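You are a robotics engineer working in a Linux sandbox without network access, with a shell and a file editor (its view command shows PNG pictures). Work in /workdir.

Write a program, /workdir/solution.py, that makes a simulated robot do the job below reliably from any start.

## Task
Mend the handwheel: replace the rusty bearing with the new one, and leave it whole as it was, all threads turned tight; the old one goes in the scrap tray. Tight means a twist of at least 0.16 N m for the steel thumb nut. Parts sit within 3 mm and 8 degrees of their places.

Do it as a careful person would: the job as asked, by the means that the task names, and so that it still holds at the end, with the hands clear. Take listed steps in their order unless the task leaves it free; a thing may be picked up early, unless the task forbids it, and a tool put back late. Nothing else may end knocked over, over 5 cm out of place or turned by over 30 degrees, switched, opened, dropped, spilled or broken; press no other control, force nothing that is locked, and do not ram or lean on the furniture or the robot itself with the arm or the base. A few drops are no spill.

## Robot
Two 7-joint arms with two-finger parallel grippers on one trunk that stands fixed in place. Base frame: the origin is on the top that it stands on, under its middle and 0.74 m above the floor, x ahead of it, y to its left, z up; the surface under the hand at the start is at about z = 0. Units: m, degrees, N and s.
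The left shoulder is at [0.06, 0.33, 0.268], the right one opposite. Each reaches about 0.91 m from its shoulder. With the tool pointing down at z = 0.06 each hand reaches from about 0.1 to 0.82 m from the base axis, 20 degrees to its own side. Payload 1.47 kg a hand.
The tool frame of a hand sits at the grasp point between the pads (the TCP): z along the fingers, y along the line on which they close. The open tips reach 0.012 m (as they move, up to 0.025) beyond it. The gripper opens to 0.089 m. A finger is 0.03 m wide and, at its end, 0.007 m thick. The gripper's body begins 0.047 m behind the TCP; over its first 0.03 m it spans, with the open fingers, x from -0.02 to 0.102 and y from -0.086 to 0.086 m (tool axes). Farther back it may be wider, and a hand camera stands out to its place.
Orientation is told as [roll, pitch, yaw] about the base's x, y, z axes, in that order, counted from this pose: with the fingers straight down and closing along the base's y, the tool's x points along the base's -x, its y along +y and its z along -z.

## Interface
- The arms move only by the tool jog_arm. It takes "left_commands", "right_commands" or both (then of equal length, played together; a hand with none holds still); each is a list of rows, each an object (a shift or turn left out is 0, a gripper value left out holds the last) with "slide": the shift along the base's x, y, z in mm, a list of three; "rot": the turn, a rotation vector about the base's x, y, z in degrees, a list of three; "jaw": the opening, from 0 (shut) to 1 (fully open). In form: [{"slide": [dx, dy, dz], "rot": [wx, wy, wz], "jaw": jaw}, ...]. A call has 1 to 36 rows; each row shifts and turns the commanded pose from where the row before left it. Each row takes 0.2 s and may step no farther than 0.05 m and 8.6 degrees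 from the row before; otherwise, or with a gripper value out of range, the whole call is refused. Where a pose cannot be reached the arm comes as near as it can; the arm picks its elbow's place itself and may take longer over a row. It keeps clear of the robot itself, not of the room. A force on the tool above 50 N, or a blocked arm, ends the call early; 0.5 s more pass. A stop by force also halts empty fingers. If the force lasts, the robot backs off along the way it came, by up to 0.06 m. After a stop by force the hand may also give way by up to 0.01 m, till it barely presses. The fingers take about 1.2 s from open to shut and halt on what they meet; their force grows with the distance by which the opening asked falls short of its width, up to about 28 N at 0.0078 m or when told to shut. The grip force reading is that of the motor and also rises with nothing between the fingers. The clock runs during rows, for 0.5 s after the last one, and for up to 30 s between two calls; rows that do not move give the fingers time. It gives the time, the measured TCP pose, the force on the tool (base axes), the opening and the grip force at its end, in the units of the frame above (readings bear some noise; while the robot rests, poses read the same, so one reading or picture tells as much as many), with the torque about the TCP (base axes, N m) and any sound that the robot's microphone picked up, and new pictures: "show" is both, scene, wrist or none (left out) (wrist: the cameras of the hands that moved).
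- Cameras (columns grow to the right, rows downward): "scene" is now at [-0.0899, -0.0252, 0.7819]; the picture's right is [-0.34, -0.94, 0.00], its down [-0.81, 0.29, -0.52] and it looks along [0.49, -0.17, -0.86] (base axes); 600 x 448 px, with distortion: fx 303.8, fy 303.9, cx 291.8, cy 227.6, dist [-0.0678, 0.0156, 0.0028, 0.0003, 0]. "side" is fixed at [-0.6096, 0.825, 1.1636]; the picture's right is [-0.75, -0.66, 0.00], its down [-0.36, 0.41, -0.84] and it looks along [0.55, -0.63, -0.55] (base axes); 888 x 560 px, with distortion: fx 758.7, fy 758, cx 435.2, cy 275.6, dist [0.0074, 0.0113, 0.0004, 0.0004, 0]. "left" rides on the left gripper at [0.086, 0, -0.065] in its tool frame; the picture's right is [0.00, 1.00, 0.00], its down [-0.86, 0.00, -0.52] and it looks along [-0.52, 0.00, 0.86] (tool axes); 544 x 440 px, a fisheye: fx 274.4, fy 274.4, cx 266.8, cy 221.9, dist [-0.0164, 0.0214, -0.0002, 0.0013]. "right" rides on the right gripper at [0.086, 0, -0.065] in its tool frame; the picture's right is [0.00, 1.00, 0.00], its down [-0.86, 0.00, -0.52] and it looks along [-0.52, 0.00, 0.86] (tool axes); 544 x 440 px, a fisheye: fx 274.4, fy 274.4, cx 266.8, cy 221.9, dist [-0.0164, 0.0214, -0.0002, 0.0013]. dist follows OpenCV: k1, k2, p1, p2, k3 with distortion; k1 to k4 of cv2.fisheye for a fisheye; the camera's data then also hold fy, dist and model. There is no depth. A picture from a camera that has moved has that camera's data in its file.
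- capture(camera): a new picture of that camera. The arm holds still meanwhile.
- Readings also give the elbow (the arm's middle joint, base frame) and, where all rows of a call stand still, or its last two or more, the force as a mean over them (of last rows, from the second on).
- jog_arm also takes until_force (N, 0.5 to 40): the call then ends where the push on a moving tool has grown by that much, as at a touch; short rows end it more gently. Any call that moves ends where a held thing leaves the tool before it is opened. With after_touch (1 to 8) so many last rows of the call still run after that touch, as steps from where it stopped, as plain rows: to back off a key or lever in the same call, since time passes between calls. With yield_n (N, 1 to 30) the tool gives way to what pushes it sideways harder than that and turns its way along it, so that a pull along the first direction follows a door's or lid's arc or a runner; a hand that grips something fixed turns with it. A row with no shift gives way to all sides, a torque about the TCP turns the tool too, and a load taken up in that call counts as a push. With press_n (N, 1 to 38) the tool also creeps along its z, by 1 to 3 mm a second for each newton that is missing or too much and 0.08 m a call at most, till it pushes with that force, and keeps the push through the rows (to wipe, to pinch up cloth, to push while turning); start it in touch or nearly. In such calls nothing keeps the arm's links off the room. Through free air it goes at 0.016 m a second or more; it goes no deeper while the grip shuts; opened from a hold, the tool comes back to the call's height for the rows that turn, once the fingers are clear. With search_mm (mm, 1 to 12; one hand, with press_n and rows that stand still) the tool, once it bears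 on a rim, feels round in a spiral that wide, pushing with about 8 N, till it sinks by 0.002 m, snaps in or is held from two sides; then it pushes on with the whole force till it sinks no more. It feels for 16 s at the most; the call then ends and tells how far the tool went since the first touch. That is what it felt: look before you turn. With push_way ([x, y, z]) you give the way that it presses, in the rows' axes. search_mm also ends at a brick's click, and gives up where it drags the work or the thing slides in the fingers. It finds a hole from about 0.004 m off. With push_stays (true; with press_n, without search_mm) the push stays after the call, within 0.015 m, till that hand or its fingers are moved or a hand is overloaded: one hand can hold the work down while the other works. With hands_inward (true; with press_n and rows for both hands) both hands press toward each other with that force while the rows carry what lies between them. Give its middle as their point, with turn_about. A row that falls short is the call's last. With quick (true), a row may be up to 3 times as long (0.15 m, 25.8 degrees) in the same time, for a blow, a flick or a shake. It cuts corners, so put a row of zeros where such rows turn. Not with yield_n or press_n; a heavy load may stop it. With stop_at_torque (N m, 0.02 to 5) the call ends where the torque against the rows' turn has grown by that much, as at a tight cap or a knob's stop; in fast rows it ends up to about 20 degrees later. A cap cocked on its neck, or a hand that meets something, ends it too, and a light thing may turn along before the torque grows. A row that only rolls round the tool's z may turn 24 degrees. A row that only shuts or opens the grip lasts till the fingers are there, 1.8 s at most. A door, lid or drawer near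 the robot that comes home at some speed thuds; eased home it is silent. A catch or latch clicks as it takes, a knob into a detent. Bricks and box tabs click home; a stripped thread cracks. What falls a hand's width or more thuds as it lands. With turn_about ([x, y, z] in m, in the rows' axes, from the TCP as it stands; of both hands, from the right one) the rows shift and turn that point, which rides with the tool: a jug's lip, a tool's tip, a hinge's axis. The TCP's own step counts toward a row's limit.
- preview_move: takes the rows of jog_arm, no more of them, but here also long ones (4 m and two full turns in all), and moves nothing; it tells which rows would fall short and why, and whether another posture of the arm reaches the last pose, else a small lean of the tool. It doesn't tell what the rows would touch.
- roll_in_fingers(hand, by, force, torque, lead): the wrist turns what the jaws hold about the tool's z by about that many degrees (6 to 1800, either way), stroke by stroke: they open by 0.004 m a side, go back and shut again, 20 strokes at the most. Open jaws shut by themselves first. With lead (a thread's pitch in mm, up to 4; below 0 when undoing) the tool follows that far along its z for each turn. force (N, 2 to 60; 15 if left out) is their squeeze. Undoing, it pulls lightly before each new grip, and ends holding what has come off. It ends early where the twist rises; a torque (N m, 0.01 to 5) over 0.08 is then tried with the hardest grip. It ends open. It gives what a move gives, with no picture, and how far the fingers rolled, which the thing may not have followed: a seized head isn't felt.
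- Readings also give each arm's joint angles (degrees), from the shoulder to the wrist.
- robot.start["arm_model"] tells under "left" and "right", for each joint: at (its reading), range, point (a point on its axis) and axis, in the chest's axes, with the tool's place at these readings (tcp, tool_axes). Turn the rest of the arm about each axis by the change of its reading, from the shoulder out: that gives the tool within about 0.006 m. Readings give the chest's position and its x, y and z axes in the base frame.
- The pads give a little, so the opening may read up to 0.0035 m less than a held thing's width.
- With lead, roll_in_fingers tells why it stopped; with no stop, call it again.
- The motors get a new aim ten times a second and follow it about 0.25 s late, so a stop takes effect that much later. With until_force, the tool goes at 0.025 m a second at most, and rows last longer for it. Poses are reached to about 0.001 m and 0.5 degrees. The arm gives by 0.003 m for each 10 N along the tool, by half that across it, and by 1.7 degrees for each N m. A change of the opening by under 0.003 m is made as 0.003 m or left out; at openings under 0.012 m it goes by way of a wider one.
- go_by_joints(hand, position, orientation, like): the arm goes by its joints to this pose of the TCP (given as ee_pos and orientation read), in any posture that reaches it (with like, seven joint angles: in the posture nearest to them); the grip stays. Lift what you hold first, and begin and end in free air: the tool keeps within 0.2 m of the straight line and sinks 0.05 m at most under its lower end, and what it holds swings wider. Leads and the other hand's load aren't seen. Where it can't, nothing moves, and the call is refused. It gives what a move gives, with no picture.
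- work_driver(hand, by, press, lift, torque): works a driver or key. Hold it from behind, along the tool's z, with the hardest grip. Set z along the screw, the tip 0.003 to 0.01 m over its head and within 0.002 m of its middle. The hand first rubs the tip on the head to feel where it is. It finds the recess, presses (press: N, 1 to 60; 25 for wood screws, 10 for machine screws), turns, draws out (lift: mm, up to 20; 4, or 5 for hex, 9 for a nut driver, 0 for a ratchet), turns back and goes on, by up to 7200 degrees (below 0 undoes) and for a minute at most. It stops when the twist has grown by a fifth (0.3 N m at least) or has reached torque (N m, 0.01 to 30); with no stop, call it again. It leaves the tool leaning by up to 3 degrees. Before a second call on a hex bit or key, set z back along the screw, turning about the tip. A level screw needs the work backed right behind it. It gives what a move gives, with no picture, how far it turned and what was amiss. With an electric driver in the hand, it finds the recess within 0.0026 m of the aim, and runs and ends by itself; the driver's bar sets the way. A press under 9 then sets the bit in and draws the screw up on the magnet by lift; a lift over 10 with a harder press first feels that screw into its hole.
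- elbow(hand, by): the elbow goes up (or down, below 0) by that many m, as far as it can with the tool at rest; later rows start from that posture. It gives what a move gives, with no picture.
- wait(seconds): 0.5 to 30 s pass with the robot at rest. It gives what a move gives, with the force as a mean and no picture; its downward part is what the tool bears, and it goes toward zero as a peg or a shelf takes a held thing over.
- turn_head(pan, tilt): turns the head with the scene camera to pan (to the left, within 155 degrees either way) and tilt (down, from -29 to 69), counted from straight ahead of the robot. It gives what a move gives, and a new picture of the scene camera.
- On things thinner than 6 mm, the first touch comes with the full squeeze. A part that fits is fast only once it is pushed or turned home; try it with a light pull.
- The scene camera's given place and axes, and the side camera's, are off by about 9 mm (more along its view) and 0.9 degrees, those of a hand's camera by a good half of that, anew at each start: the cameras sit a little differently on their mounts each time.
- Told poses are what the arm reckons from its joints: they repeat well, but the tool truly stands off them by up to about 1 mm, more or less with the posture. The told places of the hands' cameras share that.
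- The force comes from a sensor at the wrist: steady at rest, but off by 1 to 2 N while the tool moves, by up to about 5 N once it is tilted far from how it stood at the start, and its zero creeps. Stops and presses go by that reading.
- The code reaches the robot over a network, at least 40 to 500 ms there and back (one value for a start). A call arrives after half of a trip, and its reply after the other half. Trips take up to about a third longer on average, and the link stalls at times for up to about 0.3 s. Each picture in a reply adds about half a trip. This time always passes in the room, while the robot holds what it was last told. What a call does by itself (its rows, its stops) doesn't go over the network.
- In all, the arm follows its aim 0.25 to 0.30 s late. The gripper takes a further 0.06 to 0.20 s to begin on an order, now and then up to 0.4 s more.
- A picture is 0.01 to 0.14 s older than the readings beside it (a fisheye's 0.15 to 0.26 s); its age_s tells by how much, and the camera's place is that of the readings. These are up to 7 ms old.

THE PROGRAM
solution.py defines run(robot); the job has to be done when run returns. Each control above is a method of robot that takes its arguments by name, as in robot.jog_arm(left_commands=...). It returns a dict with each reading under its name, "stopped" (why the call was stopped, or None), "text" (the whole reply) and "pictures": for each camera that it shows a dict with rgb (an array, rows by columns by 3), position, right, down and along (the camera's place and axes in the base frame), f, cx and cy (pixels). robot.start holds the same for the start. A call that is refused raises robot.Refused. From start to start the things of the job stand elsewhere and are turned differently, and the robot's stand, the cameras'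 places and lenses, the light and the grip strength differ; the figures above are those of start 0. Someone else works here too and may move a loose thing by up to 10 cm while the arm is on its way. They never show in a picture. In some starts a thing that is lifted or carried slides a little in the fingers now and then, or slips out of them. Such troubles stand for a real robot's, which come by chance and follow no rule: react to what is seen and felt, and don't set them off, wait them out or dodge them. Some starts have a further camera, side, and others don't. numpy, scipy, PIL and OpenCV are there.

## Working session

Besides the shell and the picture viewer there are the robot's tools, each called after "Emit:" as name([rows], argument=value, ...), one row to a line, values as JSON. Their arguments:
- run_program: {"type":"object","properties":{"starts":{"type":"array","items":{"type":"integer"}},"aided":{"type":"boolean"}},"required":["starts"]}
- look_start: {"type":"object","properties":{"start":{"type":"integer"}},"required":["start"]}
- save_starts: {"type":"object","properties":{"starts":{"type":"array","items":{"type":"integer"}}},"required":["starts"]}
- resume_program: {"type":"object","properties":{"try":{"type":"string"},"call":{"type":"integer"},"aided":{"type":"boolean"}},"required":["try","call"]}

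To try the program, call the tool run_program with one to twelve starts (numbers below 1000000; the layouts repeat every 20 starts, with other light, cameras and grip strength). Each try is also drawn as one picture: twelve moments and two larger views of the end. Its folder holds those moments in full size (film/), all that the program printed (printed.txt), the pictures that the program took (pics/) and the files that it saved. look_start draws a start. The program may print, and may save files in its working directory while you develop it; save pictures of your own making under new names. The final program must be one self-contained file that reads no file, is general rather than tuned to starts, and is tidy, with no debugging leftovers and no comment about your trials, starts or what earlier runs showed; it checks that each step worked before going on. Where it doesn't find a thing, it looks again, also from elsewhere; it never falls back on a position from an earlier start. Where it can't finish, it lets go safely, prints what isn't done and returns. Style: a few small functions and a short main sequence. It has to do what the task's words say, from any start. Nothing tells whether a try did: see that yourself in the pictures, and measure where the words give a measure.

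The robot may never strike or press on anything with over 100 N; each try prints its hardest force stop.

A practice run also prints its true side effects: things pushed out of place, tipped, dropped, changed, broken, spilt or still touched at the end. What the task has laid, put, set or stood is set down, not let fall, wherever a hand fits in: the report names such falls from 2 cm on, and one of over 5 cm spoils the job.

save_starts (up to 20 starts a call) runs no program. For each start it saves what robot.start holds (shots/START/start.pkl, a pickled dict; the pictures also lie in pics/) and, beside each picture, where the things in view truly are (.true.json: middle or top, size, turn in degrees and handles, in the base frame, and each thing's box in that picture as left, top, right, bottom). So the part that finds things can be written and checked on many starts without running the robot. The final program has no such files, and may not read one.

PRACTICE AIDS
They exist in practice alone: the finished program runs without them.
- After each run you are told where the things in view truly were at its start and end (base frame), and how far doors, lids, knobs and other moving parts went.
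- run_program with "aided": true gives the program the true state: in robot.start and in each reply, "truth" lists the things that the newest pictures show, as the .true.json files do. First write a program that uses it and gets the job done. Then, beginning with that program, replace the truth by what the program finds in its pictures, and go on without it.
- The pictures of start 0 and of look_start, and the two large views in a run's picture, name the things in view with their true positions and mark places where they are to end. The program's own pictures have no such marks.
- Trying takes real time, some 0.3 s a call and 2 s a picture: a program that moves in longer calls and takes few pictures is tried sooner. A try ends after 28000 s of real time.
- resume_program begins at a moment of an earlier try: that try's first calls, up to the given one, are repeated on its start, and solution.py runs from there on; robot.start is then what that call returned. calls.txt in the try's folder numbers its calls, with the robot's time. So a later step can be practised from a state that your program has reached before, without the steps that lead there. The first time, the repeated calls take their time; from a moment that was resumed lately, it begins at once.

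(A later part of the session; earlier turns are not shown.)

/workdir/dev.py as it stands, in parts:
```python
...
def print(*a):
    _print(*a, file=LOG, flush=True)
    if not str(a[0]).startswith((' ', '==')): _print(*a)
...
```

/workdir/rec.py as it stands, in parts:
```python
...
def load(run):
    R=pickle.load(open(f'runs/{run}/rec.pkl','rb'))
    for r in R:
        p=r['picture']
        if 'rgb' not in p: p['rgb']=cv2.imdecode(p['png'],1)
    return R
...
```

```bash
cd /workdir && sed -n 330,680p main.py
```

```text
    angles = Rotation.from_matrix(axes.T * [-1, 1, -1]).as_euler("xyz", degrees=True)
    reply = robot.go_by_joints(hand="right", position=(place + SHOULDER[2] * UP).tolist(),
                               orientation=angles.tolist(), like=joints)
    if reply["stopped"]:
        raise Trouble(f"the right arm did not get out of the way: {reply['stopped']}")


@dataclass
class Grip:
    """How a part sits in the hand."""
    part: Thing
    point: np.ndarray    # the middle of its top face, in the tool's axes
    lean: float          # the hand's lean at which it is level
    gap: float           # the opening that the fingers need room for
    twist: float = 0.0   # its turn less the hand's yaw

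    @classmethod
    def planned(cls, part, lean=0.0):
        """Leaning fingers take a part nearer to their low corner, which has to stay off the table."""
        aside = lean and np.clip(0.015 - (part.height - part.depth) / abs(np.sin(np.radians(lean))), 0, 0.012)
        tips = np.array([-np.sign(lean) * aside, 0, tip_reach(part.width)])
        return cls(part, tips + [-part.off_middle, 0, part.depth] @ attitude(0, lean), lean, part.width + 0.012)

    def hand_for(self, top, yaw):
        return top - attitude(yaw, self.lean) @ self.point


class Hand:
    """The left hand: its readings, its moves and its camera."""

    def __init__(self, robot):
        self.robot, self.mount, self.grip, self.shunned = robot, np.zeros(7), None, []
        self.fixed = np.zeros(GRID.shape[:2])    # heights of all that stays put on the bench
        self.read(robot.start)

    def read(self, reply):
        self.joints = reply["left_joint angles"]
        self.place = np.array(reply["left_ee_pos"])
        self.tilt, self.lean, yaw = reply["left_orientation"]
        self.yaw = nearest_turn(yaw, 180 + self.joints[6] - self.joints[0] - self.joints[2])
        self.axes = Rotation.from_euler("xyz", reply["left_orientation"], degrees=True).as_matrix() * [-1, 1, -1]
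        self.gap, self.torque = reply["left_finger_gap"], reply["left_moment"][2]
        if self.grip and self.gap < self.grip.part.width - 0.005:
            raise Mishap(f"the {self.part_with().name} slipped out of the fingers")
        return reply["stopped"]

    def jog(self, rows, **options):
        """Play rows; tells whether something stopped them."""
        return any(self.read(self.robot.jog_arm(left_commands=rows[i:i + 36], **options))
                   for i in range(0, len(rows), 36))

    def rows_via(self, poses, step=0.03, angle=8):
        """Rows that lead through poses of place, yaw and lean."""
        rows, at, start = [], self.place, [self.tilt, self.lean, self.yaw]
        for place, yaw, lean in poses:
            end = np.array([0, lean, yaw])
            n = int(max(np.linalg.norm(place - at) / step, np.linalg.norm(end - start) / angle)) + 1
            way = Rotation.from_euler("xyz", np.linspace(start, end, n + 1), degrees=True)
            rows += [{"slide": (1000 * (place - at) / n).tolist(), "rot": turn.tolist()}
                     for turn in (way[1:] * way[:-1].inv()).as_rotvec(degrees=True)]
            at, start = place, end
        return rows

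    def move(self, place, yaw, lean):
        """Go through free air."""
        for _ in range(2):
            stopped = self.jog(self.rows_via([(place, yaw, lean)]) + [{}])
            if not stopped and np.linalg.norm(self.place - place) < 0.004 and abs(self.yaw - yaw) < 3:
                return
        self.shun(place, yaw)

    def shun(self, place, yaw):
        """Give up on a pose, and keep away from it from now on."""
        self.shunned.append((place, yaw))
        raise Missed(f"the hand did not get to {place.round(3)}")

    def has_room(self, poses):
        """Whether a way through these poses keeps clear of all that a higher one would clear."""
        ends = np.array([np.r_[pose] for pose in poses])
        steps = np.linspace(ends[:-1], ends[1:], 20).reshape(-1, 5)
        points = np.array([step[:3] + hand_points(0.07) @ attitude(*step[3:]).T for step in steps])
        return room(self.fixed * (self.fixed < OVERHEAD), points).min() > 0.01

    def route(self, place, yaw, lean):
        """Poses that lead up, across and down to a place, if need be turning at the open middle of the bench.

        Empty if the arm cannot follow any such way.
        """
        for z, direct in product((TRAVEL, OVERHEAD), (True, False)):
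            z = max(z, place[2])
            via = [] if direct else [(np.r_[LOOKOUTS[0], z], self.yaw, self.lean), (np.r_[LOOKOUTS[0], z], yaw, lean)]
            poses = [(np.r_[self.place[:2], z], self.yaw, self.lean), *via, (np.r_[place[:2], z], yaw, lean)]
            if z >= OVERHEAD or self.has_room(poses):
                poses = poses[int(abs(self.place[2] - z) < 0.005):] + [(place, yaw, lean)] * int(place[2] < z - 0.005)
                if "every row is in reach" in self.robot.preview_move(left_commands=self.rows_via(poses, 0.1, 30))["text"]:
                    return poses
        return []

    def travel(self, place, yaw, lean, z=TRAVEL):
        """Go over a place, and bring the elbow up again if it has swung out."""
        poses = self.route(np.r_[place[:2], z], yaw, lean)
        if not poses:
            raise NoRoom(f"the arm finds no way to {place.round(3)}")
        for pose in poses:
            self.move(*pose)
        if abs(self.joints[2]) > 36:
            self.read(self.robot.elbow(hand="left", by=0.2))

    def unwind(self):
        """If the arm has twisted out of its usual posture, bring it back, high over the bench."""
        if abs(self.joints[2]) > 75:
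            place, yaw = np.r_[LOOKOUTS[0], 0.4], outward(LOOKOUTS[0])
            self.travel(place, yaw, self.lean, OVERHEAD)
            self.move(place, yaw, self.lean)
            self.read(self.robot.go_by_joints(hand="left", position=place.tolist(), orientation=[0, self.lean, yaw],
                                              like=[180 - yaw, 0, 0, 90, 0, 90, 0]))

    def feel(self, place, force, step=0.003):
        """Go slowly, keeping the hand's attitude; tells whether it touched something first."""
        n = int(np.linalg.norm(place - self.place) / step) + 1
        return self.jog([{"slide": (1000 * (place - self.place) / n).tolist()}] * n, until_force=force)

    def look(self):
        return View(self.robot.capture(camera="left")["pictures"]["left"], self.mount)

    def hold(self, part):
        """Shut the fingers on a part and note how it sits in them."""
        self.jog([jaws(0)])
        if abs(self.gap - part.width) > 0.003:
            raise Missed(f"the fingers missed the {part.name}")
        point = (part.top - self.place) @ self.axes * [1, 0, 1]
        self.grip = Grip(part, point, self.lean, part.width + 0.012, part.turn - self.yaw)

    def held_top(self):
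        return self.place + self.axes @ self.grip.point

    def check_grip(self):
        """See how the part sits in the fingers now, as it may have slid down or sagged."""
        view, grip = self.look(), self.grip
        spans = (0.003 if grip.lean > 15 else 0, 0, 0.008, 0 if grip.part.round else 10, 0)
        frame = self.axes @ attitude(0, grip.lean).T
        top, pitch, _ = view.fit(grip.part, self.held_top(), frame, spans, frame.T)
        grip.point = (top - self.place) @ self.axes
        grip.lean -= pitch if abs(pitch) > 2 else 0
        return view

    def part_with(self):
        """Note where and how the part leaves the hand."""
        part = self.grip.part
        part.top, part.turn, self.grip = self.held_top(), self.yaw + self.grip.twist, None
        return part

    def let_go(self):
        """Open the fingers and rise off the part."""
        self.jog([jaws(self.part_with().width + 0.012)])
        self.move(np.r_[self.place[:2], TRAVEL], self.yaw, self.lean)


# ---------------------------------------------------------------- room on the bench

def cells(points):
    """Indices of the grid's cells under points."""
    index = np.clip(np.rint((points - GRID[0, 0])[..., :2] / CELL), 0, np.subtract(GRID.shape[:2], 1)).astype(int)
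    return index[..., 0], index[..., 1]


def disc(middle, radius):
    return apart(GRID, middle) < radius


def box(middle, turn, half):
    return np.all(abs((GRID[..., :2] - middle[:2]) @ heading(turn)[:2, :2]) < half, axis=-1)


def fixed_heights(views, axis, loose):
    """Heights of all that stays put: what hides the table is taken to rise like a leaning leaflet."""
    covered = np.array([view.likeness(TABLE, GRID) < 0.2 for view in views])
    shown = np.array([view.shows(GRID) for view in views]) & ~disc(axis, 0.12)
    hidden = covered.all(axis=0) | ((covered & shown).sum(axis=0) > 0.6 * shown.sum(axis=0))
    hidden = cv2.medianBlur(hidden.astype(np.uint8), 5).astype(bool)
    for thing in loose:
        hidden &= ~disc(thing.top, thing.radius + 0.012)
    hidden &= ~box([-0.02, 0], 0, [0.1, 0.06])
    stand = hidden & disc(axis, 0.1)
    run = (hidden & ~stand).astype(float)
    for i in range(1, len(run)):
        run[i] *= run[i - 1] + 1
    heights = np.where(run > 0, np.minimum(0.03 + 2.8 * CELL * run, 0.265), 0.015 * stand)
    return np.max([heights, 0.1 * box([-0.025, 0], 0, [0.1, 0.045]), 0.4 * box([-0.06, 0], 0, [0.07, 0.02])], axis=0)


def hand_points(gap):
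    """Points on the outside of the open hand, in the tool's axes."""
    layers = [(0.015, gap / 2 + 0.007, tip_reach(gap)), (0.015, gap / 2 + 0.013, 0), (0.015, gap / 2 + 0.03, -0.025),
              (0.02, gap / 2 + 0.042, -0.047)]
    fingers = [(i * x, j * y, z) for x, y, z in layers for i in (-1, 0, 1) for j in (-1, 1)]
    camera = [(x, y, z) for x in (0.04, 0.07, 0.102) for y in (-0.025, 0.025) for z in (-0.047, -0.08)]
    return np.vstack([fingers, camera, *(ring(0.05, z, n=12)[:, :3] for z in (-0.08, -0.12, -0.17, -0.22))])


def room(heights, points):
    """Level distance from each point to the nearest thing that reaches up to it."""
    levels = np.stack([cv2.distanceTransform((heights <= z).astype(np.uint8), cv2.DIST_L2, 5)
                       for z in np.arange(0, 0.3, 0.01)])
    level = np.clip((points[..., 2] - 0.003) / 0.01, 0, len(levels) - 1).astype(int)
    return CELL * levels[(level, *cells(points))]


# ---------------------------------------------------------------- the job

class Job:
    def __init__(self, robot):
        self.hand = Hand(robot)
        self.things = make_things()
        self.nut, self.washer, self.wheel, self.dial, self.collar, self.rusty, self.new, self.tray = self.things
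        self.axis = None
        self.open = None     # the part of the table where no other job's things lie
        self.vacant = []     # places where a lost part has been looked for from close by

    def lookouts(self, place):
        """Views of the bench from one lookout after another, the nearest to a place first."""
        for swing in -90, 90:
            for lookout in LOOKOUTS[np.argsort(apart(LOOKOUTS, place))]:
                with suppress(NoRoom):
                    self.hand.travel(lookout, outward(lookout) + swing, 25, OVERHEAD)
                    yield self.hand.look()

    def search(self, thing, z=None, views=()):
        """Find a thing in the given views or from the lookouts; a part that does not lie flat is freed."""
        for _ in range(4):
            last, seen = LOOKOUTS[0] if thing.top is None else thing.top, []
            if thing.top is None or thing is self.tray:
                region = disc(last, 0.45)
            else:
                region = room(self.heights(thing, True) + ~self.open, GRID) > min(thing.radius, 0.02) - 0.005
                for place in self.vacant:
                    region &= ~disc(place, 0.025)
            for group in chain([views] if views else [], ([view] for view in self.lookouts(last))):
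                match, top, turn = max((view.find(thing, z or thing.height, region) for view in group), key=itemgetter(0))
                if match > 0.65:
                    thing.top, thing.turn = top, turn
                    return
                seen += group
            if not (thing.round and self.lies_askew(thing, seen)):
                break
            self.free(thing)
            views = ()
        raise Trouble(f"the {thing.name} is nowhere to be seen")

    def lies_askew(self, part, views):
        """Look over the patches of the part's colour in these views; tells whether one of them is the part."""
        taken = ~self.open | (self.hand.fixed > 0) | (GRID[..., 0] < -0.03)
        for other in self.things:
            if other is not part and (other.round or other is self.tray and part is self.washer):
                taken |= disc(other.top, other.radius)
        bare = room(taken, GRID) > 0.008
        unchecked = bare & disc(part.top, 0.5)
        for _ in range(5):
            top, close = spot(part, views, bare, unchecked)[1], []
            unchecked &= ~disc(top, 0.05)
            with suppress(NoRoom):
                for swing in -100, 0, 100:
                    self.hand.travel(top, outward(top) + swing, 0, OVERHEAD)
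                    close.append(self.hand.look())
                strength, top = spot(part, close, bare, bare & disc(top, 0.04))
                if strength > 0.25:
                    part.top = top
                    return True
        return False

    def free(self, part):
        """Get a loose part into the open: take the wheel away if it is in the way, or else drag the part."""
        wheel, self.vacant = self.wheel, []
        if apart(part.top, wheel.top) > wheel.radius + (0.05 if wheel.mounted else part.radius):
            return self.drag(part)
        if not wheel.mounted:
            return self.carry(wheel, self.park)
        above = [other for other in (self.washer, wheel) if other.mounted]
        for other in above:
            self.carry(other, self.park)
        self.search(part)
        self.carry(part, self.park)
        for other in reversed(above):
            self.carry(other, self.mount)

    def drag(self, part):
        """Draw a part a short way into the open, under the tips of the shut fingers."""
        hand, start = self.hand, np.r_[part.top[:2], 0]
        around = disc(start, 0.04) & ~disc(start, 0.035)
        way = GRID[around][room(self.heights(part, False), GRID[around]).argmax()] - start
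        grip = Grip(part, tip_reach(0) * UP, 0, 0)
        yaw = self.plan(grip, start + 0.04 * UP, np.degrees(np.arctan2(way[1], way[0])) + np.array([90, 270]))[1]
        hand.travel(start, yaw, 0)
        hand.jog([jaws(0)])
        hand.move(grip.hand_for(start + 0.07 * UP, yaw), yaw, 0)
        hand.feel(grip.hand_for(start, yaw), 2, 0.002)
        hand.jog([{"slide": (100 * way).tolist()}] * 10, press_n=3)
        hand.move(np.r_[hand.place[:2], TRAVEL], yaw, 0)
        hand.jog([jaws(part.width + 0.016)])

    def sight(self, thing):
        """See a loose thing from where the hand is; tells whether it still was about where it had been."""
        view, was = self.hand.look(), thing.top
        match, top, turn = view.locate(thing, was, thing.turn)
        if match > (0.7 if thing.round else 0.55):
            thing.top, thing.turn, self.vacant = top, turn, []
            return True
        self.search(thing, views=[view])
        self.vacant.append(was)
        return False

    def see_on_spindle(self, wheel):
        """Look for the wheel along the spindle and note how it sits; tells whether it is there."""
        self.hand.travel(self.axis, outward(self.axis) - 90, 0)
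        view = self.hand.look()
        tops = self.axis + np.arange(wheel.seat, STUD_TOP + wheel.height, 0.002)[:, None] * UP
        top = max(tops, key=lambda top: view.match(wheel, top))
        top, _, turn = view.fit(wheel, top, heading(wheel.first_turn), (0, 0, 0.005, 0, 45), n=31)
        if view.match(wheel, top) < 0.6:
            return False
        wheel.top = self.axis + (wheel.seat if top[2] < wheel.seat + 0.004 else top[2]) * UP
        wheel.turn = wheel.first_turn + turn
        return True

    def feel_on_spindle(self, part):
        """Feel for a round part from above with narrow fingers and note how it sits; tells whether it is there."""
        hand, grip, seat = self.hand, Grip.planned(part, part.lean), self.axis + part.seat * UP
        yaw = self.plan(grip, seat, on_spindle=True)[1]
        place = grip.hand_for(seat, yaw)
        place[2] = part.seat - (hand_points(0.022) @ attitude(yaw, grip.lean).T)[:, 2].min()
        hand.travel(place, yaw, grip.lean)
        hand.jog([jaws(0.022)])
        there = hand.feel(place - 0.004 * UP, 3)
        if there:
            part.top = seat + (hand.place[2] - place[2]) * (hand.place[2] > place[2] + 0.002) * UP
        hand.move(np.r_[place[:2], TRAVEL], yaw, grip.lean)
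        return there

    def survey(self):
        """Find the handwheel, calibrate the camera on it and map the bench."""
        hand, wheel, pictures = self.hand, self.wheel, []
        hand.jog([jaws(0.089)])
        self.search(wheel, wheel.seat)
        for z, swing in (OVERHEAD, -120), (OVERHEAD, -40), (OVERHEAD, 40), (OVERHEAD, 120), (0.2, 110), (0.2, 0), (0.2, -110):
            hand.move(np.r_[wheel.top[:2], z], outward(wheel.top) + swing, 0)
            pictures.append(hand.look().picture)
        for _ in range(2):
            hand.mount, self.axis, misfit = calibrate([View(p, hand.mount) for p in pictures], wheel, self.nut)
            for part in self.things[:6]:
                part.top, part.mounted = self.axis + part.seat * UP, True
        views = [View(picture, hand.mount) for picture in pictures]
```

```bash
cd /workdir && sed -n 680,1100p main.py; cat dev.py
```

```text
        views = [View(picture, hand.mount) for picture in pictures]
        match, _, wheel.turn = views[-2].locate(wheel, wheel.top, wheel.turn)
        if misfit > 1.5 or match < 0.55:
            raise Trouble("the views of the handwheel do not agree")
        wheel.first_turn = wheel.turn
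        self.search(self.tray, views=views[:4])
        self.search(self.new, views=views[:4])
        hand.fixed = fixed_heights(views, self.axis, (self.tray, self.new))
        gaps = cv2.getStructuringElement(cv2.MORPH_ELLIPSE, (41, 41))
        self.open = cv2.morphologyEx(np.uint8(hand.fixed > 0.02), cv2.MORPH_CLOSE, gaps) == 0
        grip = Grip.planned(self.rusty, self.rusty.lean)
        top, yaw = self.plan(grip, self.tray.top + 0.02 * UP)
        hand.travel(grip.hand_for(top, yaw), yaw, grip.lean)
        self.search(self.tray, views=[hand.look()])

    def heights(self, but, on_spindle):
        """Heights of what is in the way of the hand."""
        tray, discs = self.tray, [] if on_spindle else [(self.axis, 0.032, 0.05), (self.axis, 0.009, STUD_TOP)]
        for part in self.things[:-1]:
            if part is not but and not (on_spindle and part.mounted):
                discs.append((part.top, part.radius, part.top[2] + (0.008 if part is self.wheel else 0)))
        if self.wheel is not but:
            crank = self.wheel.top + heading(self.wheel.turn) @ [0.0622, 0, 0.052]
            discs.append((crank, 0.01, crank[2]))
        walls = box(tray.top, tray.turn, [0.056, 0.046]) & ~box(tray.top, tray.turn, [0.049, 0.039])
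        return np.max([self.hand.fixed, tray.height * walls, *(z * disc(middle, radius) for middle, radius, z in discs)], axis=0)

    def plan(self, grip, tops, yaws=None, on_spindle=False):
        """Of these places for a part's top, the one and the yaw with most room that the arm reaches easily."""
        self.hand.unwind()
        part, tops = grip.part, np.reshape(tops, (-1, 3))
        if yaws is None:
            options = [(top, outward(top) + swing) for top in tops for swing in SWINGS]
        else:
            options = [(top, nearest_turn(yaw, outward(top))) for top in tops for yaw in yaws]
        tops, yaws = (np.array(column) for column in zip(*options))
        axes = np.array([attitude(yaw, grip.lean) for yaw in yaws])
        places = tops - axes @ grip.point
        points = places[:, None] + hand_points(grip.gap) @ axes.transpose(0, 2, 1)
        if len(options) > 30:
            foot = np.vstack([ring(part.radius * share, -part.height, n=20)[:, :3] for share in (0.1, 0.4, 0.7, 1)])
            points = np.hstack([points, tops[:, None] + foot])
        free = room(self.heights(part, on_spindle), points).min(axis=1)
        cost = strain(places, yaws, grip.lean) + 0.04 * apart(tops, self.axis) - np.interp(free, [0, 0.03, 0.06], [0, 0.03, 0.036])
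        for place, yaw in self.hand.shunned:
            cost += 0.03 * (apart(places, place) < 0.04) * (abs(yaws - yaw) < 35)
        for i in np.argsort(cost + (free <= CELL))[:12]:
            if free[i] > CELL and self.hand.route(places[i], yaws[i], grip.lean):
                return tops[i], yaws[i]
        raise NoRoom(f"the hand finds no room for the {part.name}")

    def clear_of_stud(self, part):
        return self.axis + (STUD_TOP + 0.012 + part.height) * UP

    def hover(self, grip, part):
        """Come over a loose part and see it from close by, following it if it has been moved."""
        hand = self.hand
        for _ in range(10):
            yaws = outward(self.axis) + SWINGS + part.turn - part.first_turn if part is self.dial else None
            yaw = self.plan(grip, part.top, yaws if part.round else [part.turn])[1]
            hand.travel(grip.hand_for(part.top, yaw), yaw, grip.lean)
            if self.sight(part):
                hand.move(grip.hand_for(part.top + 0.04 * UP, yaw), yaw, grip.lean)
                if self.sight(part):
                    return yaw if part.round else nearest_turn(part.turn, yaw)
        raise Trouble(f"the {part.name} is not where it seems to be")

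    def reach(self, part, lean=0.0, yaws=None):
        """Bring the open fingers round a part."""
        hand, grip = self.hand, Grip.planned(part, lean)
        hand.jog([jaws(part.width + 0.016)])
        if part.mounted:
            yaw = self.plan(grip, part.top, yaws if part.round else [part.turn], on_spindle=True)[1]
            hand.travel(grip.hand_for(part.top, yaw), yaw, lean)
        else:
            yaw = self.hover(grip, part)
        above = self.clear_of_stud(part) if part.mounted else part.top + 0.012 * UP
        hand.move(grip.hand_for(above + part.depth * UP, yaw), yaw, lean)
        place = grip.hand_for(part.top, yaw)
        hand.feel(place + 0.006 * UP, 5, 0.005) or hand.feel(place, 4)
        if hand.place[2] > place[2] + 0.003:
            hand.shun(place, yaw)

    def lift(self, part):
        """Lift the held part, feeling its way if it is on the spindle."""
        hand = self.hand
        if part.mounted:
            clear = self.clear_of_stud(part)
            if all(hand.feel(hand.place + clear - hand.held_top(), 12, 0.005) for _ in range(5)):
                raise Trouble(f"the {part.name} sticks on the spindle")
            part.mounted = False
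        hand.move(np.r_[hand.place[:2], TRAVEL], hand.yaw, hand.lean)

    def pick(self, part):
        """Take a part; one that lies too tight for the right lean is moved to a free spot first."""
        if part is self.nut and part.mounted:
            return self.unscrew(part)
        for lean in dict.fromkeys([part.lean, 0, -20, 30, 45] if part.round else [0]):
            try:
                self.reach(part, lean)
            except NoRoom:
                continue
            self.hand.hold(part)
            if lean != part.lean:
                self.take_afresh(part, "had to be moved first")
            if part is self.dial:
                self.read_dial(part)
            return self.lift(part)
        raise NoRoom(f"the hand finds no room round the {part.name}")

    def read_dial(self, dial):
        """See how the held dial is turned; the first reading tells how it has to go back."""
        turn = self.hand.look().numerals(dial, dial.top)
        self.hand.grip.twist = turn - self.hand.yaw
        if dial.first_turn is None:
            dial.first_turn = turn

    def lower_onto(self, top, yaw):
        """Lower the held part till it rests; tells whether it did so with its top at this place."""
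        hand = self.hand
        hand.move(hand.grip.hand_for(top + 0.03 * UP, yaw), yaw, hand.grip.lean)
        touched = hand.feel(hand.grip.hand_for(top - 0.005 * UP, yaw), 3, 0.002)
        if hand.held_top()[2] > top[2] + 0.003:
            hand.check_grip()
        return touched and hand.held_top()[2] < top[2] + 0.005

    def park(self, part):
        """Set the held part down on a free bit of the table."""
        hand = self.hand
        region = disc(self.axis, 0.32) & (GRID[..., 0] > 0.1) & ~disc(RIGHT_SHOULDER, 0.24) & ~disc(self.tray.top, 0.07)
        spots = GRID[::8, ::8][region[::8, ::8]] + part.height * UP
        for _ in range(3):
            top, yaw = self.plan(hand.grip, spots)
            hand.travel(hand.grip.hand_for(top, yaw), yaw, hand.grip.lean)
            hand.check_grip()
            if self.lower_onto(top, yaw):
                hand.let_go()
                part.top[2] = part.height
                return
            hand.fixed[disc(top, part.radius + 0.02)] += 0.03
        raise Trouble(f"the {part.name} finds no rest on the table")

    def scrap(self, part):
        """Set the held part down in the tray."""
        hand, tray = self.hand, self.tray
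        for _ in range(3):
            top, yaw = self.plan(hand.grip, np.r_[tray.top[:2], TRAY_FLOOR + part.height])
            hand.travel(hand.grip.hand_for(top, yaw), yaw, hand.grip.lean)
            if hand.check_grip().match(tray, tray.top) > 0.2 and self.lower_onto(top, yaw):
                hand.let_go()
                return self.check_scrapped(part)
            self.search(tray)
        raise Trouble(f"the {part.name} does not go into the tray")

    def check_scrapped(self, part):
        views = [self.hand.look()]
        self.search(self.tray, views=views)
        self.search(part, TRAY_FLOOR + part.height, views)
        if not self.in_tray(part):
            raise Mishap(f"the {part.name} lies outside the tray")

    def in_tray(self, part):
        return np.all(abs((part.top - self.tray.top) @ heading(self.tray.turn))[:2] < [0.04, 0.03])

    def thread_over(self, part, top, yaw, force):
        """Slide the held part down the spindle till its top is at this place; tells whether it got there."""
        hand = self.hand
        hand.travel(hand.grip.hand_for(top, yaw), yaw, hand.grip.lean)
        for drop in 0, 0.006:
            hand.check_grip()
            hand.move(hand.grip.hand_for(self.clear_of_stud(part) - drop * UP, yaw), yaw, hand.grip.lean)
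        part.mounted = True
        for search in {}, {"search_mm": 4}, {}, {"search_mm": 4}, {}:
            hand.feel(hand.place + top - 0.005 * UP - hand.held_top(), force)
            if hand.held_top()[2] < top[2] + 0.004:
                return True
            hand.jog([{}] * 3, press_n=8, push_way=[0, 0, -1], **search)
        return False

    def take_afresh(self, part, why):
        """Set the held part down, so that it can be taken with a new grip."""
        self.lift(part)
        self.park(part)
        raise Mishap(f"the {part.name} {why}")

    def mount(self, part):
        """Put the held part on its seat."""
        hand, top = self.hand, self.axis + part.seat * UP
        keyed = [part.first_turn - hand.grip.twist] if part.keyed else None
        if not self.thread_over(part, top, self.plan(hand.grip, top, keyed, on_spindle=True)[1], 7):
            self.take_afresh(part, "did not go onto its seat")
        hand.let_go()
        part.top = top

    def nut_is_threaded(self):
        """Try the held nut with a light pull."""
        hand, before = self.hand, self.hand.place[2]
        hand.jog([rise(0.003), {}])
        if hand.place[2] > before + 0.001:
            return False
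        hand.jog([rise(-0.003)])
        return True

    def unscrew(self, nut):
        hand, lead = self.hand, LEAD * STROKE / 360
        self.reach(nut, yaws=[outward(self.axis) - STROKE / 2])
        for _ in range(20):
            nut.top = hand.place + hand.axes @ Grip.planned(nut).point
            hand.hold(nut)
            hand.jog([rise(lead)] + roll(STROKE))
            if not self.nut_is_threaded():
                return self.lift(nut)
            hand.grip = None
            hand.jog([jaws(nut.width + 0.012)] + roll(-STROKE))
        raise Trouble("the nut does not come off")

    def start_nut(self, nut):
        """Put the held nut on the stud and turn it till its thread has caught."""
        top, lead = self.axis + (STUD_TOP - 0.003 + nut.height) * UP, LEAD * STROKE / 360
        if self.thread_over(nut, top, outward(self.axis) + STROKE / 2, 3):
            self.hand.jog([rise(-0.0015)] + roll(-STROKE, 15) + [rise(0.0015 - lead)], stop_at_torque=0.1)
            if self.nut_is_threaded():
                return
        self.take_afresh(nut, "did not catch the thread")

    def tighten(self, nut):
        """Run the nut down, then turn it on in small steps till the wrist feels it tight."""
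        hand, middle, seated = self.hand, outward(self.axis), False
        top, hand.grip = np.r_[self.axis[:2], hand.held_top()[2]], None
        hand.jog([jaws(nut.width + 0.012)])
        hand.move(Grip.planned(nut).hand_for(top, 0), hand.yaw, 0)
        for _ in range(20):
            hand.jog([jaws(nut.width + 0.012)] + roll(middle + (60 if seated else STROKE / 2) - hand.yaw) + [{}])
            slack = hand.torque
            hand.jog([jaws(0)])
            if not seated:
                seated = hand.jog([rise(-LEAD * STROKE / 360)] + roll(-STROKE, 15), stop_at_torque=0.08)
                continue
            for _ in range(25):
                hand.jog(roll(-4) + [{}])
                if hand.torque - slack > TIGHT:
                    return hand.jog([jaws(nut.width + 0.012)])
            seated = False
        raise Trouble("the nut does not get tight")

    def carry(self, part, deliver):
        """Take a part and deliver it; if it gets away, find it and take it again."""
        misses = 0
        for _ in range(10):
            try:
                if not self.hand.grip:
                    self.pick(part)
                return deliver(part)
            except (Mishap, NoRoom) as trouble:
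                misses = misses + 1 if isinstance(trouble, Missed) else 0
                loose = part.round and not part.mounted and not self.hand.grip
                if isinstance(trouble, NoRoom) and not loose:
                    raise
                print(f"Trying again: {trouble}.")
                if loose and (isinstance(trouble, NoRoom) or misses > 1):
                    self.free(part)
                if not self.hand.grip:
                    self.recover(part)
        raise Trouble(f"the {part.name} keeps getting away")

    def recover(self, part):
        """Find a part that has got away: it is on the spindle or on the table."""
        self.hand.jog([jaws(part.width + 0.016)])
        on_spindle = self.feel_on_spindle if part.round else self.see_on_spindle
        part.mounted = apart(part.top, self.axis) < 0.03 and on_spindle(part)
        if not part.mounted:
            self.search(part)

    def inspect(self):
        """Check that the nut is right down and the wheel turned as it was."""
        for part, on_spindle in (self.nut, self.feel_on_spindle), (self.wheel, self.see_on_spindle):
            if not on_spindle(part) or part.top[2] > part.seat:
                raise Trouble(f"the {part.name} is not on its seat")
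        if abs(self.wheel.turn - self.wheel.first_turn) > 8:
            raise Trouble("the wheel is not turned as it was")

    def finish(self):
        """Leave whatever is held in a safe place and take the hand away."""
        hand = self.hand
        if hand.grip and not hand.grip.part.mounted:
            self.park(hand.grip.part)
        hand.grip = None
        hand.jog([jaws(hand.gap + 0.012)])
        hand.move(np.r_[hand.place[:2], OVERHEAD], hand.yaw, hand.lean)


def run(robot):
    job = Job(robot)
    stack = [job.washer, job.wheel, job.dial, job.collar]
    steps = [("raise the right arm", raise_right_arm, robot), ("survey the bench", job.survey),
             *((f"take off the {part.name}", job.carry, part, job.park) for part in [job.nut, *stack]),
             ("scrap the rusty bearing", job.carry, job.rusty, job.scrap),
             *((f"put on the {part.name}", job.carry, part, job.mount) for part in [job.new, *stack[::-1]]),
             ("start the nut", job.carry, job.nut, job.start_nut), ("tighten the nut", job.tighten, job.nut),
             ("inspect the handwheel", job.inspect)]
    try:
        while steps:
            _, action, *arguments = steps[0]
            action(*arguments)
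            steps.pop(0)
    except (Trouble, robot.Refused) as trouble:
        print(f"Stopped: {trouble}. Not done: {', '.join(step[0] for step in steps)}.")
    try:
        job.finish()
    except (Trouble, robot.Refused) as trouble:
        print(f"The hand could not be taken clear: {trouble}.")


# ======== development hooks
import pickle, time, traceback
np.set_printoptions(precision=4, suppress=True, linewidth=250)
LOG = open('log.txt', 'w'); _print = print
def print(*a):
    _print(*a, file=LOG, flush=True)
    if not str(a[0]).startswith((' ', '==')): _print(*a)
REC = []; TRUTH = [None]; NAMES = {'nut':'steel thumb nut','washer':'brass washer','wheel':'red handwheel','dial':'graduated dial','collar':'black collar','tray':'scrap tray'}
def _tru(name, truth=None):
    for t in (truth if truth is not None else TRUTH[0]) or []:
        if t['name'] == NAMES.get(name, name) and 'centre' in t: return t
def _ts(name, truth=None):
    t = _tru(name, truth); return 'TRUE %s yaw %s tilt %s z %s' % (t['centre'], t['yaw'], t['tilt'], t['foot_top_z']) if t else ''
class Spy:
    def __init__(s, robot): s.r = robot; s.start = robot.start; s.Refused = robot.Refused; s.n = 0
    def __getattr__(s, name):
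        def call(**kw):
            r = getattr(s.r, name)(**kw); s.n += 1
            if name == 'capture':
                TRUTH[0] = r.get('truth'); r['pictures']['left']['truth'] = r.get('truth'); r['pictures']['left']['n'] = s.n
            elif name == 'preview_move':
                if 'every row' not in r['text']: print('  #%d preview %s' % (s.n, r['text'][:300].replace('\n', ' ')))
            else:
                rows = kw.get('left_commands', []); opt = ' '.join('%s=%s' % (k, v) for k, v in kw.items() if k not in ('left_commands', 'push_way', 'position', 'orientation', 'like', 'hand'))
                extra = [l for l in r['text'].split('\n') if not l.startswith(('t:', 'left_', 'right_', 'chest', 'head', 'truth', 'left joints', 'right joints'))]
                print('  #%d %.0fs %s%d %s%s p%s o%s F%s M%s g%.4f J%s %s' % (s.n, r['t'], name[:3], len(rows), opt, ''.join(' jaw%.3f' % (q['jaw'] * .089) for q in rows if 'jaw' in q), r['left_ee_pos'], r['left_orientation'], r['left_force'], r['left_moment'], r['left_finger_gap'], [round(q) for q in r['left_joint angles']], ' '.join(extra).replace('the force on the tool changed by as much as was asked', 'TOUCH').replace('; the commanded pose is now the measured one', '')[:260]))
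            return r
        return call
def _wrap(cls, name, after):
    f = getattr(cls, name)
    def g(self, *a, **k):
        return after(f, self, *a, **k)
    setattr(cls, name, g)
def _locate(f, v, thing, top, turn):
    r = f(v, thing, top, turn); print(' LOCATE', thing.name, '#%d' % v.picture['n'], top, '->', r[1], '%.1f m%.2f' % (r[2], r[0]), _ts(thing.name, v.picture['truth']))
    REC.append(dict(kind='locate', name=thing.name, picture=v.picture, mount=v.mount, top=top, turn=turn, result=r)); return r
def _inhand(h, g, before):
    t = _tru(g.part.name)
    if not t: return ''
    mid = before[0] + attitude(0, before[1]).T @ [0, 0, -g.part.height / 2 if g.part.round else 0.0172]
    d = ((t['centre'] - h.place) @ h.axes - mid) * 1000
    return 'OFF %s%s' % (d.round(1), ' BIG' if np.linalg.norm(d) > 2 or t['tilt'] > 2 else '')
def _check(f, h):
    g = h.grip; before = (g.point.copy(), g.lean); v = f(h); ft = (FIT[0][0] - h.place) @ h.axes
    print(' GRIP', g.part.name, '#%d' % v.picture['n'], 'point', (before[0] * 1000).round(1), 'fit', (ft * 1000).round(1), round(FIT[0][1], 1), 'SLID' if np.linalg.norm(before[0] - g.point) > 0.002 else '', 'lean %.1f -> %.1f' % (before[1], g.lean), 'm%.2f' % v.match(g.part, h.held_top()), 'top', h.held_top(), _ts(g.part.name), _inhand(h, g, before))
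    REC.append(dict(kind='grip', name=g.part.name, picture=v.picture, mount=v.mount, place=h.place, axes=h.axes, before=before, after=(g.point.copy(), g.lean))); return v
def _plan(f, j, grip, tops, *a, **k):
    t = time.time(); r = f(j, grip, tops, *a, **k); print(' PLAN', grip.part.name, r[0], 'yaw %.0f swing %.0f' % (r[1], r[1] - outward(r[0])), '%.1fs' % (time.time() - t)); return r
def _say(f, j, *a, **k):
    print('==', f.__name__, *[getattr(x, 'name', '') for x in a]); return f(j, *a, **k)
def _look(f, h):
    v = f(h); REC.append(dict(kind='look', picture=v.picture, mount=v.mount, place=h.place, yaw=h.yaw, lean=h.lean)); return v
FIT = [None]
def _fit(f, v, *a, **k):
    FIT[0] = f(v, *a, **k); return FIT[0]
_wrap(View, 'fit', _fit); _wrap(View, 'locate', _locate); _wrap(Hand, 'check_grip', _check); _wrap(Job, 'plan', _plan); _wrap(Hand, 'look', _look)
for _n in ('search', 'survey', 'reach', 'lift', 'park', 'scrap', 'mount', 'unscrew', 'start_nut', 'tighten', 'recover', 'finish', 'inspect', 'free', 'drag', 'take_afresh'): _wrap(Job, _n, _say)
def _onsp(f, j, part):
    r = f(j, part); print(' ONSPINDLE', part.name, r, part.top, round(float(part.turn - (part.first_turn or 0)), 1), _ts(part.name)); return r
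_wrap(Job, 'see_on_spindle', _onsp); _wrap(Job, 'feel_on_spindle', _onsp)
def _num(f, v, dial, top):
    r = f(v, dial, top); print(' NUMERALS', round(dial.turn, 1), '->', round(r, 1), _ts('dial')); return r
_wrap(View, 'numerals', _num)
_spot = spot
def spot(th, views, bare, region):
    r = _spot(th, views, bare, region); print(' SPOT', th.name, round(r[0], 2), r[1], *{_ts(th.name, v.picture['truth']) for v in views})
    REC.append(dict(kind='spot', name=th.name, ns=[v.picture['n'] for v in views], picture=views[0].picture, region=region, bare=bare, result=r)); return r
_calibrate = calibrate
def calibrate(*a):
    r = _calibrate(*a); print(' CAL', r[0][:3] * 1000, np.degrees(r[0][3:6]), r[0][6], r[1], r[2], _ts('nut')); return r
_run = run
def run(robot):
    try: _run(Spy(robot))
    finally:
        for r in REC:
            p = r['picture']
            if 'rgb' in p: p['png'] = cv2.imencode('.png', p.pop('rgb'))[1]
        pickle.dump(REC, open('rec.pkl', 'wb'))
```

```bash
cd /workdir && cat solution.py | tail -60; ls runs | tail -30; cat lg.sh; cat test_askew.py; cat ask.sh
```

```text
    def recover(self, part):
        """Find a part that has got away: it is on the spindle or on the table."""
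        self.hand.jog([jaws(part.width + 0.016)])
        on_spindle = self.feel_on_spindle if part.round else self.see_on_spindle
        part.mounted = apart(part.top, self.axis) < 0.03 and on_spindle(part)
        if not part.mounted:
            self.search(part)

    def inspect(self):
        """Check that the nut is right down and the wheel turned as it was."""
        for part, on_spindle in (self.nut, self.feel_on_spindle), (self.wheel, self.see_on_spindle):
            if not on_spindle(part) or part.top[2] > part.seat:
                raise Trouble(f"the {part.name} is not on its seat")
        if abs(self.wheel.turn - self.wheel.first_turn) > 8:
            raise Trouble("the wheel is not turned as it was")

    def finish(self):
        """Leave whatever is held in a safe place and take the hand away."""
        hand = self.hand
        if hand.grip and not hand.grip.part.mounted:
            self.park(hand.grip.part)
        hand.grip = None
        hand.jog([jaws(hand.gap + 0.012)])
        hand.move(np.r_[hand.place[:2], OVERHEAD], hand.yaw, hand.lean)


def run(robot):
    job = Job(robot)
    stack = [job.washer, job.wheel, job.dial, job.collar]
    steps = [("raise the right arm", raise_right_arm, robot), ("survey the bench", job.survey),
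             *((f"take off the {part.name}", job.carry, part, job.park) for part in [job.nut, *stack]),
             ("scrap the rusty bearing", job.carry, job.rusty, job.scrap),
             *((f"put on the {part.name}", job.carry, part, job.mount) for part in [job.new, *stack[::-1]]),
             ("start the nut", job.carry, job.nut, job.start_nut), ("tighten the nut", job.tighten, job.nut),
             ("inspect the handwheel", job.inspect)]
    try:
        while steps:
            _, action, *arguments = steps[0]
            action(*arguments)
            steps.pop(0)
    except (Trouble, robot.Refused) as trouble:
        print(f"Stopped: {trouble}. Not done: {', '.join(step[0] for step in steps)}.")
    try:
        job.finish()
    except (Trouble, robot.Refused) as trouble:
        print(f"The hand could not be taken clear: {trouble}.")

def run(robot):
    hand = Hand(robot)
    J = lambda: print(hand.place, hand.yaw, np.round(hand.joints))
    J()
    place, yaw = np.r_[0.315, -0.057, 0.4], outward(np.array([0.315, -0.057]))
    hand.travel(place, yaw, 0, OVERHEAD); J()
    hand.move(place, yaw, 0); J()
    for like in [180 - yaw, 0, 0, 90, 0, 90, 0], [0, 0, 180 - yaw, 90, 0, 90, 0], [180 - yaw, 0, 0, 90, 0, 90, 0]:
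        try:
            r = robot.go_by_joints(hand="left", position=place.tolist(), orientation=[0, 0, yaw], like=like); hand.read(r); J(); print(r['t'], r['stopped'])
        except robot.Refused as e: print('refused', e)
    hand.travel(place, yaw, 0); J()
    model = robot.start.get("arm_model"); print(model and model['right'])
017_start25
017_start26
017_start28
017_start29
017_start30
017_start31
017_start32
018_start12
018_start31
018_start33
018_start34
018_start35
018_start36
018_start37
018_start38
018_start39
018_start40
018_start41
018_start42
019_start33
019_start37
019_start38
019_start40
020_start31
020_start33
020_start36
020_start37
020_start40
020_start41
021_start41
#!/bin/bash
# lg.sh run from-pattern nlines
grep -A${3:-30} ${4:+-B$4} -m${5:-1} -e "$2" runs/$1/log.txt | sed 's/ J\[[^]]*\]//; s/stopped in row \([0-9]*\) (left hand): /S\1 /; s/; the commanded pose now lies.*//; s/until_force/uf/' | cut -c1-${W:-200}


# ======== test: put parts down askew and fetch them again
def _park_open(job): return job.park
def _put(job, part, how):
    hand = job.hand
    if how == 'edge':
        job.carry(part, _park_open(job)); g = Grip.planned(part, -45); yaw = job.plan(g, part.top)[1]
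        hand.jog([jaws(part.width + 0.02)]); hand.travel(g.hand_for(part.top, yaw), yaw, -45); hand.move(g.hand_for(part.top + 0.03 * UP, yaw), yaw, -45)
        hand.feel(g.hand_for(part.top, yaw), 4); hand.hold(part); job.lift(part)
        top, yaw = job.plan(Grip.planned(part, 45), GRID[::8, ::8][(disc(job.axis, 0.25) & (GRID[..., 0] > 0.2) & ~disc(job.tray.top, 0.1))[::8, ::8]] + 0.02 * UP)
        hand.travel(top, yaw, 45); hand.move(np.r_[top[:2], 0.08], yaw, 45); hand.feel(np.r_[top[:2], 0.01], 2, 0.002)
    else:
        job.pick(part)
        base, r = {'plate': (job.axis, 0.04), 'tray': (job.tray.top, 0.05), 'rim': (job.wheel.top, 0.068), 'spoke': (job.wheel.top, 0.04)}[how]
        best = None
        H = job.heights(part, False)
        for a in (0, 90, 180, 270):
            a += {'tray': job.tray.turn, 'plate': 0}.get(how, job.wheel.turn + 40)
            rr = r + (0.005 if how == 'tray' and (a - job.tray.turn) % 180 < 1 else -0.005 * (how == 'tray')) + 0.55 * part.radius * (how != 'spoke')
            p = np.r_[base[:2], 0] + heading(a)[:, 0] * rr
            f = room(H, p + heading(a)[:, 0] * 0.05) - 0.1 * apart(p, np.array([0.3, 0.0]))
            if best is None or f > best[0]: best = f, p
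        top, yaw = job.plan(hand.grip, best[1] + 0.09 * UP)
        hand.travel(hand.grip.hand_for(top, yaw), yaw, hand.grip.lean); hand.move(hand.grip.hand_for(top + 0.02 * UP, yaw), yaw, hand.grip.lean)
        hand.feel(hand.grip.hand_for(top - 0.08 * UP, yaw), 2, 0.003)
    hand.let_go(); hand.look(); print('PUT', part.name, how, _ts(part.name))
def _run(robot):
    job = Job(robot); raise_right_arm(robot); job.survey()
    for part in job.nut, job.washer, job.wheel, job.dial, job.collar: job.carry(part, job.park)
    k = int(abs(job.new.top[1]) * 1000) % 4
    cases = [('edge', job.collar), ('plate', job.nut), ('tray', job.new), ('rim', job.washer), ('spoke', job.collar), ('edge', job.nut), ('plate', job.collar), ('edge', job.new), ('rim', job.collar), ('tray', job.nut), ('plate', job.washer), ('edge', job.washer)]
    for how, part in (cases * 2)[3 * k:3 * k + 4]:
        try:
            _put(job, part, how)
        except Trouble as t:
            print('setup failed', how, part.name, t)
            if job.hand.grip: job.park(part)
            else: job.recover(part)
            continue
        try:
            job.recover(part); job.carry(part, job.park); job.hand.look(); print('FETCHED', _ts(part.name))
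        except Trouble as t:
            print('FAILED', t, _ts(part.name)); return
#!/bin/bash
awk '/== park collar/{p=1} p' runs/$1/log.txt | grep -v '^  #' | grep -v "GRIP\|PLAN\|^== \(lift\|park\|recover\|search\)" | sed 's/ yaw [-0-9.]*//g; s/ z \[[^]]*\]//g; s/new bearing/NB/; s/  */ /g; s/\[[^]]*\] ->//' | awk '!/LOCATE/ || ($0 ~ /m0\.(6[5-9]|[7-9])|m1\./)' | cut -c1-130
```

```bash
cd /workdir && python3 -c "
import pickle
s=pickle.load(open('shots/0/start.pkl','rb'))
import pprint
pprint.pprint(s['arm_model']['left'],width=200)
pprint.pprint(s['arm_model']['right'],width=200)
for i in range(20):
    s=pickle.load(open('shots/%d/start.pkl'%i,'rb'))
    print(i,s['left_joint angles'],s['right_joint angles'],s['right_ee_pos'])
"; cat runs/021_start41/printed.txt | head -40
```

```text
{'at': [45.55, -0.95, 10.91, 89.05, 0.17, 91.89, -123.61],
 'axis': [[0.0, 0.0, -1.0], [0.7138, 0.7003, 0.0], [0.0116, -0.0119, -0.9999], [0.8335, 0.5526, 0.0031], [-0.5522, 0.8331, -0.0329], [0.8335, 0.5525, 0.0002], [-0.0002, -0.0001, 1.0]],
 'point': [[0.06, 0.33, 0.0], [0.06, 0.33, 0.0], [0.0566, 0.3335, 0.293], [0.0856, 0.2897, 0.2939], [0.2731, 0.0064, 0.3826], [0.2731, 0.0064, 0.3826], [0.3151, -0.0569, 0.2856]],
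 'range': [[-175.0, 175.0], [-116.0, 118.0], [-175.0, 175.0], [-3.0, 181.0], [-175.0, 175.0], [-95.0, 178.0], [-175.0, 175.0]],
 'slides': [False, False, False, False, False, False, False],
 'tcp': [0.3151, -0.0569, 0.1358],
 'tool_axes': [[-1.0, 0.0012, -0.0002], [0.0012, 1.0, 0.0001], [0.0002, 0.0001, -1.0]]}
{'at': [-63.26, -30.49, 33.0, 108.83, 16.13, 97.13, 147.99],
 'axis': [[0.0, 0.0, 1.0], [0.8931, 0.4499, 0.0], [-0.2283, 0.4531, 0.8617], [0.5378, 0.7965, -0.2763], [0.8418, -0.5252, 0.1245], [0.5294, 0.8484, -0.0006], [0.0001, -0.0008, -1.0]],
 'point': [[0.06, -0.33, 0.0], [0.06, -0.33, 0.0], [-0.0069, -0.1972, 0.2525], [0.0357, -0.2183, 0.2749], [0.3276, -0.3749, 0.3914], [0.3276, -0.3749, 0.3914], [0.3921, -0.4152, 0.2944]],
 'range': [[-175.0, 175.0], [-116.0, 118.0], [-175.0, 175.0], [-3.0, 181.0], [-175.0, 175.0], [-95.0, 178.0], [-175.0, 175.0]],
 'slides': [False, False, False, False, False, False, False],
 'tcp': [0.3921, -0.4153, 0.1446],
 'tool_axes': [[-1.0, -0.0009, -0.0001], [-0.0009, 1.0, -0.0008], [0.0001, -0.0008, -1.0]]}
0 [45.5, -1.0, 10.9, 89.0, 0.2, 91.9, -123.6] [-63.3, -30.5, 33.0, 108.8, 16.1, 97.1, 148.0] [0.3921, -0.4153, 0.4127]
1 [46.0, 0.5, 10.7, 83.7, -0.1, 95.8, -123.3] [-58.7, -23.0, 21.9, 115.4, 8.5, 86.1, 140.9] [0.3769, -0.5176, 0.3633]
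2 [53.8, -24.7, -17.2, 119.2, -7.2, 84.5, -141.3] [52.5, -30.8, -17.5, 117.6, -8.8, 92.0, -142.8] [0.3465, -0.1833, 0.3873]
3 [59.2, -36.9, -21.8, 117.5, -13.0, 97.1, -140.2] [43.3, -13.7, -5.4, 105.9, -1.3, 88.0, -141.8] [0.3815, -0.088, 0.3823]
4 [69.5, -35.3, -27.4, 113.7, -15.5, 98.2, -135.7] [47.6, -17.3, -10.2, 119.0, -3.1, 78.0, -141.5] [0.3785, -0.1013, 0.3211]
5 [29.1, 9.2, 11.0, 81.2, -1.7, 89.8, -139.9] [63.6, -41.2, -23.8, 117.0, -15.7, 101.2, -137.8] [0.3183, -0.2283, 0.4135]
6 [61.6, -32.8, -24.1, 123.5, -12.8, 86.9, -138.4] [64.3, -29.4, -25.0, 117.1, -12.0, 90.0, -137.8] [0.3564, -0.1624, 0.3753]
7 [49.1, -26.7, -14.3, 119.0, -6.4, 87.0, -143.5] [55.4, -19.5, -17.0, 115.0, -5.6, 83.8, -140.1] [0.3742, -0.1135, 0.353]
8 [63.6, -25.2, -24.8, 121.2, -10.4, 81.9, -137.5] [55.2, -27.6, -18.5, 113.5, -8.6, 93.0, -141.8] [0.3539, -0.1682, 0.3969]
9 [48.5, -25.0, -13.4, 112.5, -5.6, 91.9, -144.0] [56.5, -22.0, -18.6, 116.0, -7.0, 85.1, -140.1] [0.3704, -0.1285, 0.3585]
10 [48.0, -23.8, -12.9, 109.3, -5.2, 93.9, -144.2] [56.3, -21.3, -18.0, 110.6, -6.4, 89.7, -140.6] [0.3692, -0.1292, 0.3874]
11 [76.5, -29.9, -32.4, 112.9, -15.5, 92.8, -133.1] [66.4, -25.5, -25.4, 106.0, -10.7, 97.2, -138.2] [0.3598, -0.1552, 0.4245]
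12 [35.5, 11.1, 6.3, 87.9, -1.2, 81.1, -138.0] [50.6, -48.0, -17.4, 121.4, -13.2, 104.9, -144.7] [0.2817, -0.2724, 0.4156]
13 [46.4, -11.9, -7.0, 105.4, -1.5, 86.5, -140.3] [72.3, -46.5, -39.8, 125.2, -27.8, 93.3, -139.3] [0.3733, -0.2736, 0.3406]
14 [32.9, 10.4, 8.0, 81.4, -1.5, 88.3, -139.2] [-60.8, -30.1, 30.2, 122.6, 14.6, 84.1, 144.4] [0.3874, -0.4547, 0.3372]
15 [61.6, -36.7, -24.1, 123.2, -14.1, 91.0, -138.3] [55.4, -18.1, -16.6, 109.8, -5.1, 87.6, -140.2] [0.3761, -0.1098, 0.3779]
16 [52.1, -21.7, -15.2, 118.2, -5.6, 82.9, -141.3] [44.2, -34.6, -13.4, 128.3, -7.7, 85.7, -146.3] [0.3374, -0.1995, 0.3415]
17 [63.2, -24.7, -23.8, 114.7, -9.7, 88.2, -138.2] [58.1, -20.1, -19.3, 103.5, -6.7, 95.7, -140.8] [0.3681, -0.1332, 0.4227]
18 [43.8, 3.9, 5.3, 100.5, -0.3, 75.6, -131.0] [-65.2, -19.6, 28.5, 104.4, 9.2, 92.9, 142.4] [0.3954, -0.513, 0.4065]
19 [49.3, -22.3, -13.6, 105.3, -5.2, 96.5, -143.9] [56.7, -21.2, -18.6, 117.6, -6.7, 82.6, -139.8] [0.3724, -0.1213, 0.3449]
[ 0.2258 -0.2793  0.2096] 59.400000000000006 [-77. -26. 138.  99.  53.  54. -84.]
[ 0.3141 -0.0575  0.3103] 123.39999999999998 [-63.   6. 123. 107.  -5.  76.   4.]
[ 0.3151 -0.0569  0.4001] 123.39999999999998 [-61.   2. 119.  89.  -1.  92.   1.]
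[ 0.3146 -0.0569  0.4   ] 123.5 [-100.    1.  157.   90.   -0.   91.    0.]
405.1 None
[ 0.3147 -0.0573  0.4006] 123.39999999999998 [-120.    1.  176.   90.   -0.   91.    0.]
408.1 None
[ 0.315  -0.0577  0.4   ] 123.39999999999998 [-119.    1.  175.   90.   -0.   92.    0.]
412.3 None
[ 0.3156 -0.0571  0.2101] 123.39999999999998 [-89.  -0. 146. 120.  -0.  60.   0.]
{'at': [-60.0, -26.89, 20.32, 109.36, 8.98, 95.89, 139.27], 'range': [[-175.0, 175.0], [-116.0, 118.0], [-175.0, 175.0], [-3.0, 181.0], [-175.0, 175.0], [-95.0, 178.0], [-175.0, 175.0]], 'point': [[0.06, -0.33, 0.0], [0.06, -0.33, 0.0], [-0.0063, -0.2152, 0.2614], [0.0315, -0.2441, 0.2836], [0.2914, -0.452, 0.3955], [0.2914, -0.452, 0.3955], [0.349, -0.5019, 0.2987]], 'axis': [[0.0, 0.0, 1.0], [0.866, 0.5, 0.0], [-0.2262, 0.3917, 0.8919], [0.6572, 0.7372, -0.1571], [0.7533, -0.6493, 0.1045], [0.6531, 0.7573, -0.0018], [0.0003, -0.0027, -1.0]], 'slides': [False, False, False, False, False, False, False], 'tcp': [0.349, -0.5023, 0.1489], 'tool_axes': [[-1.0, 0.0007, -0.0003], [0.0007, 1.0, -0.0027], [0.0003, -0.0027, -1.0]]}
```

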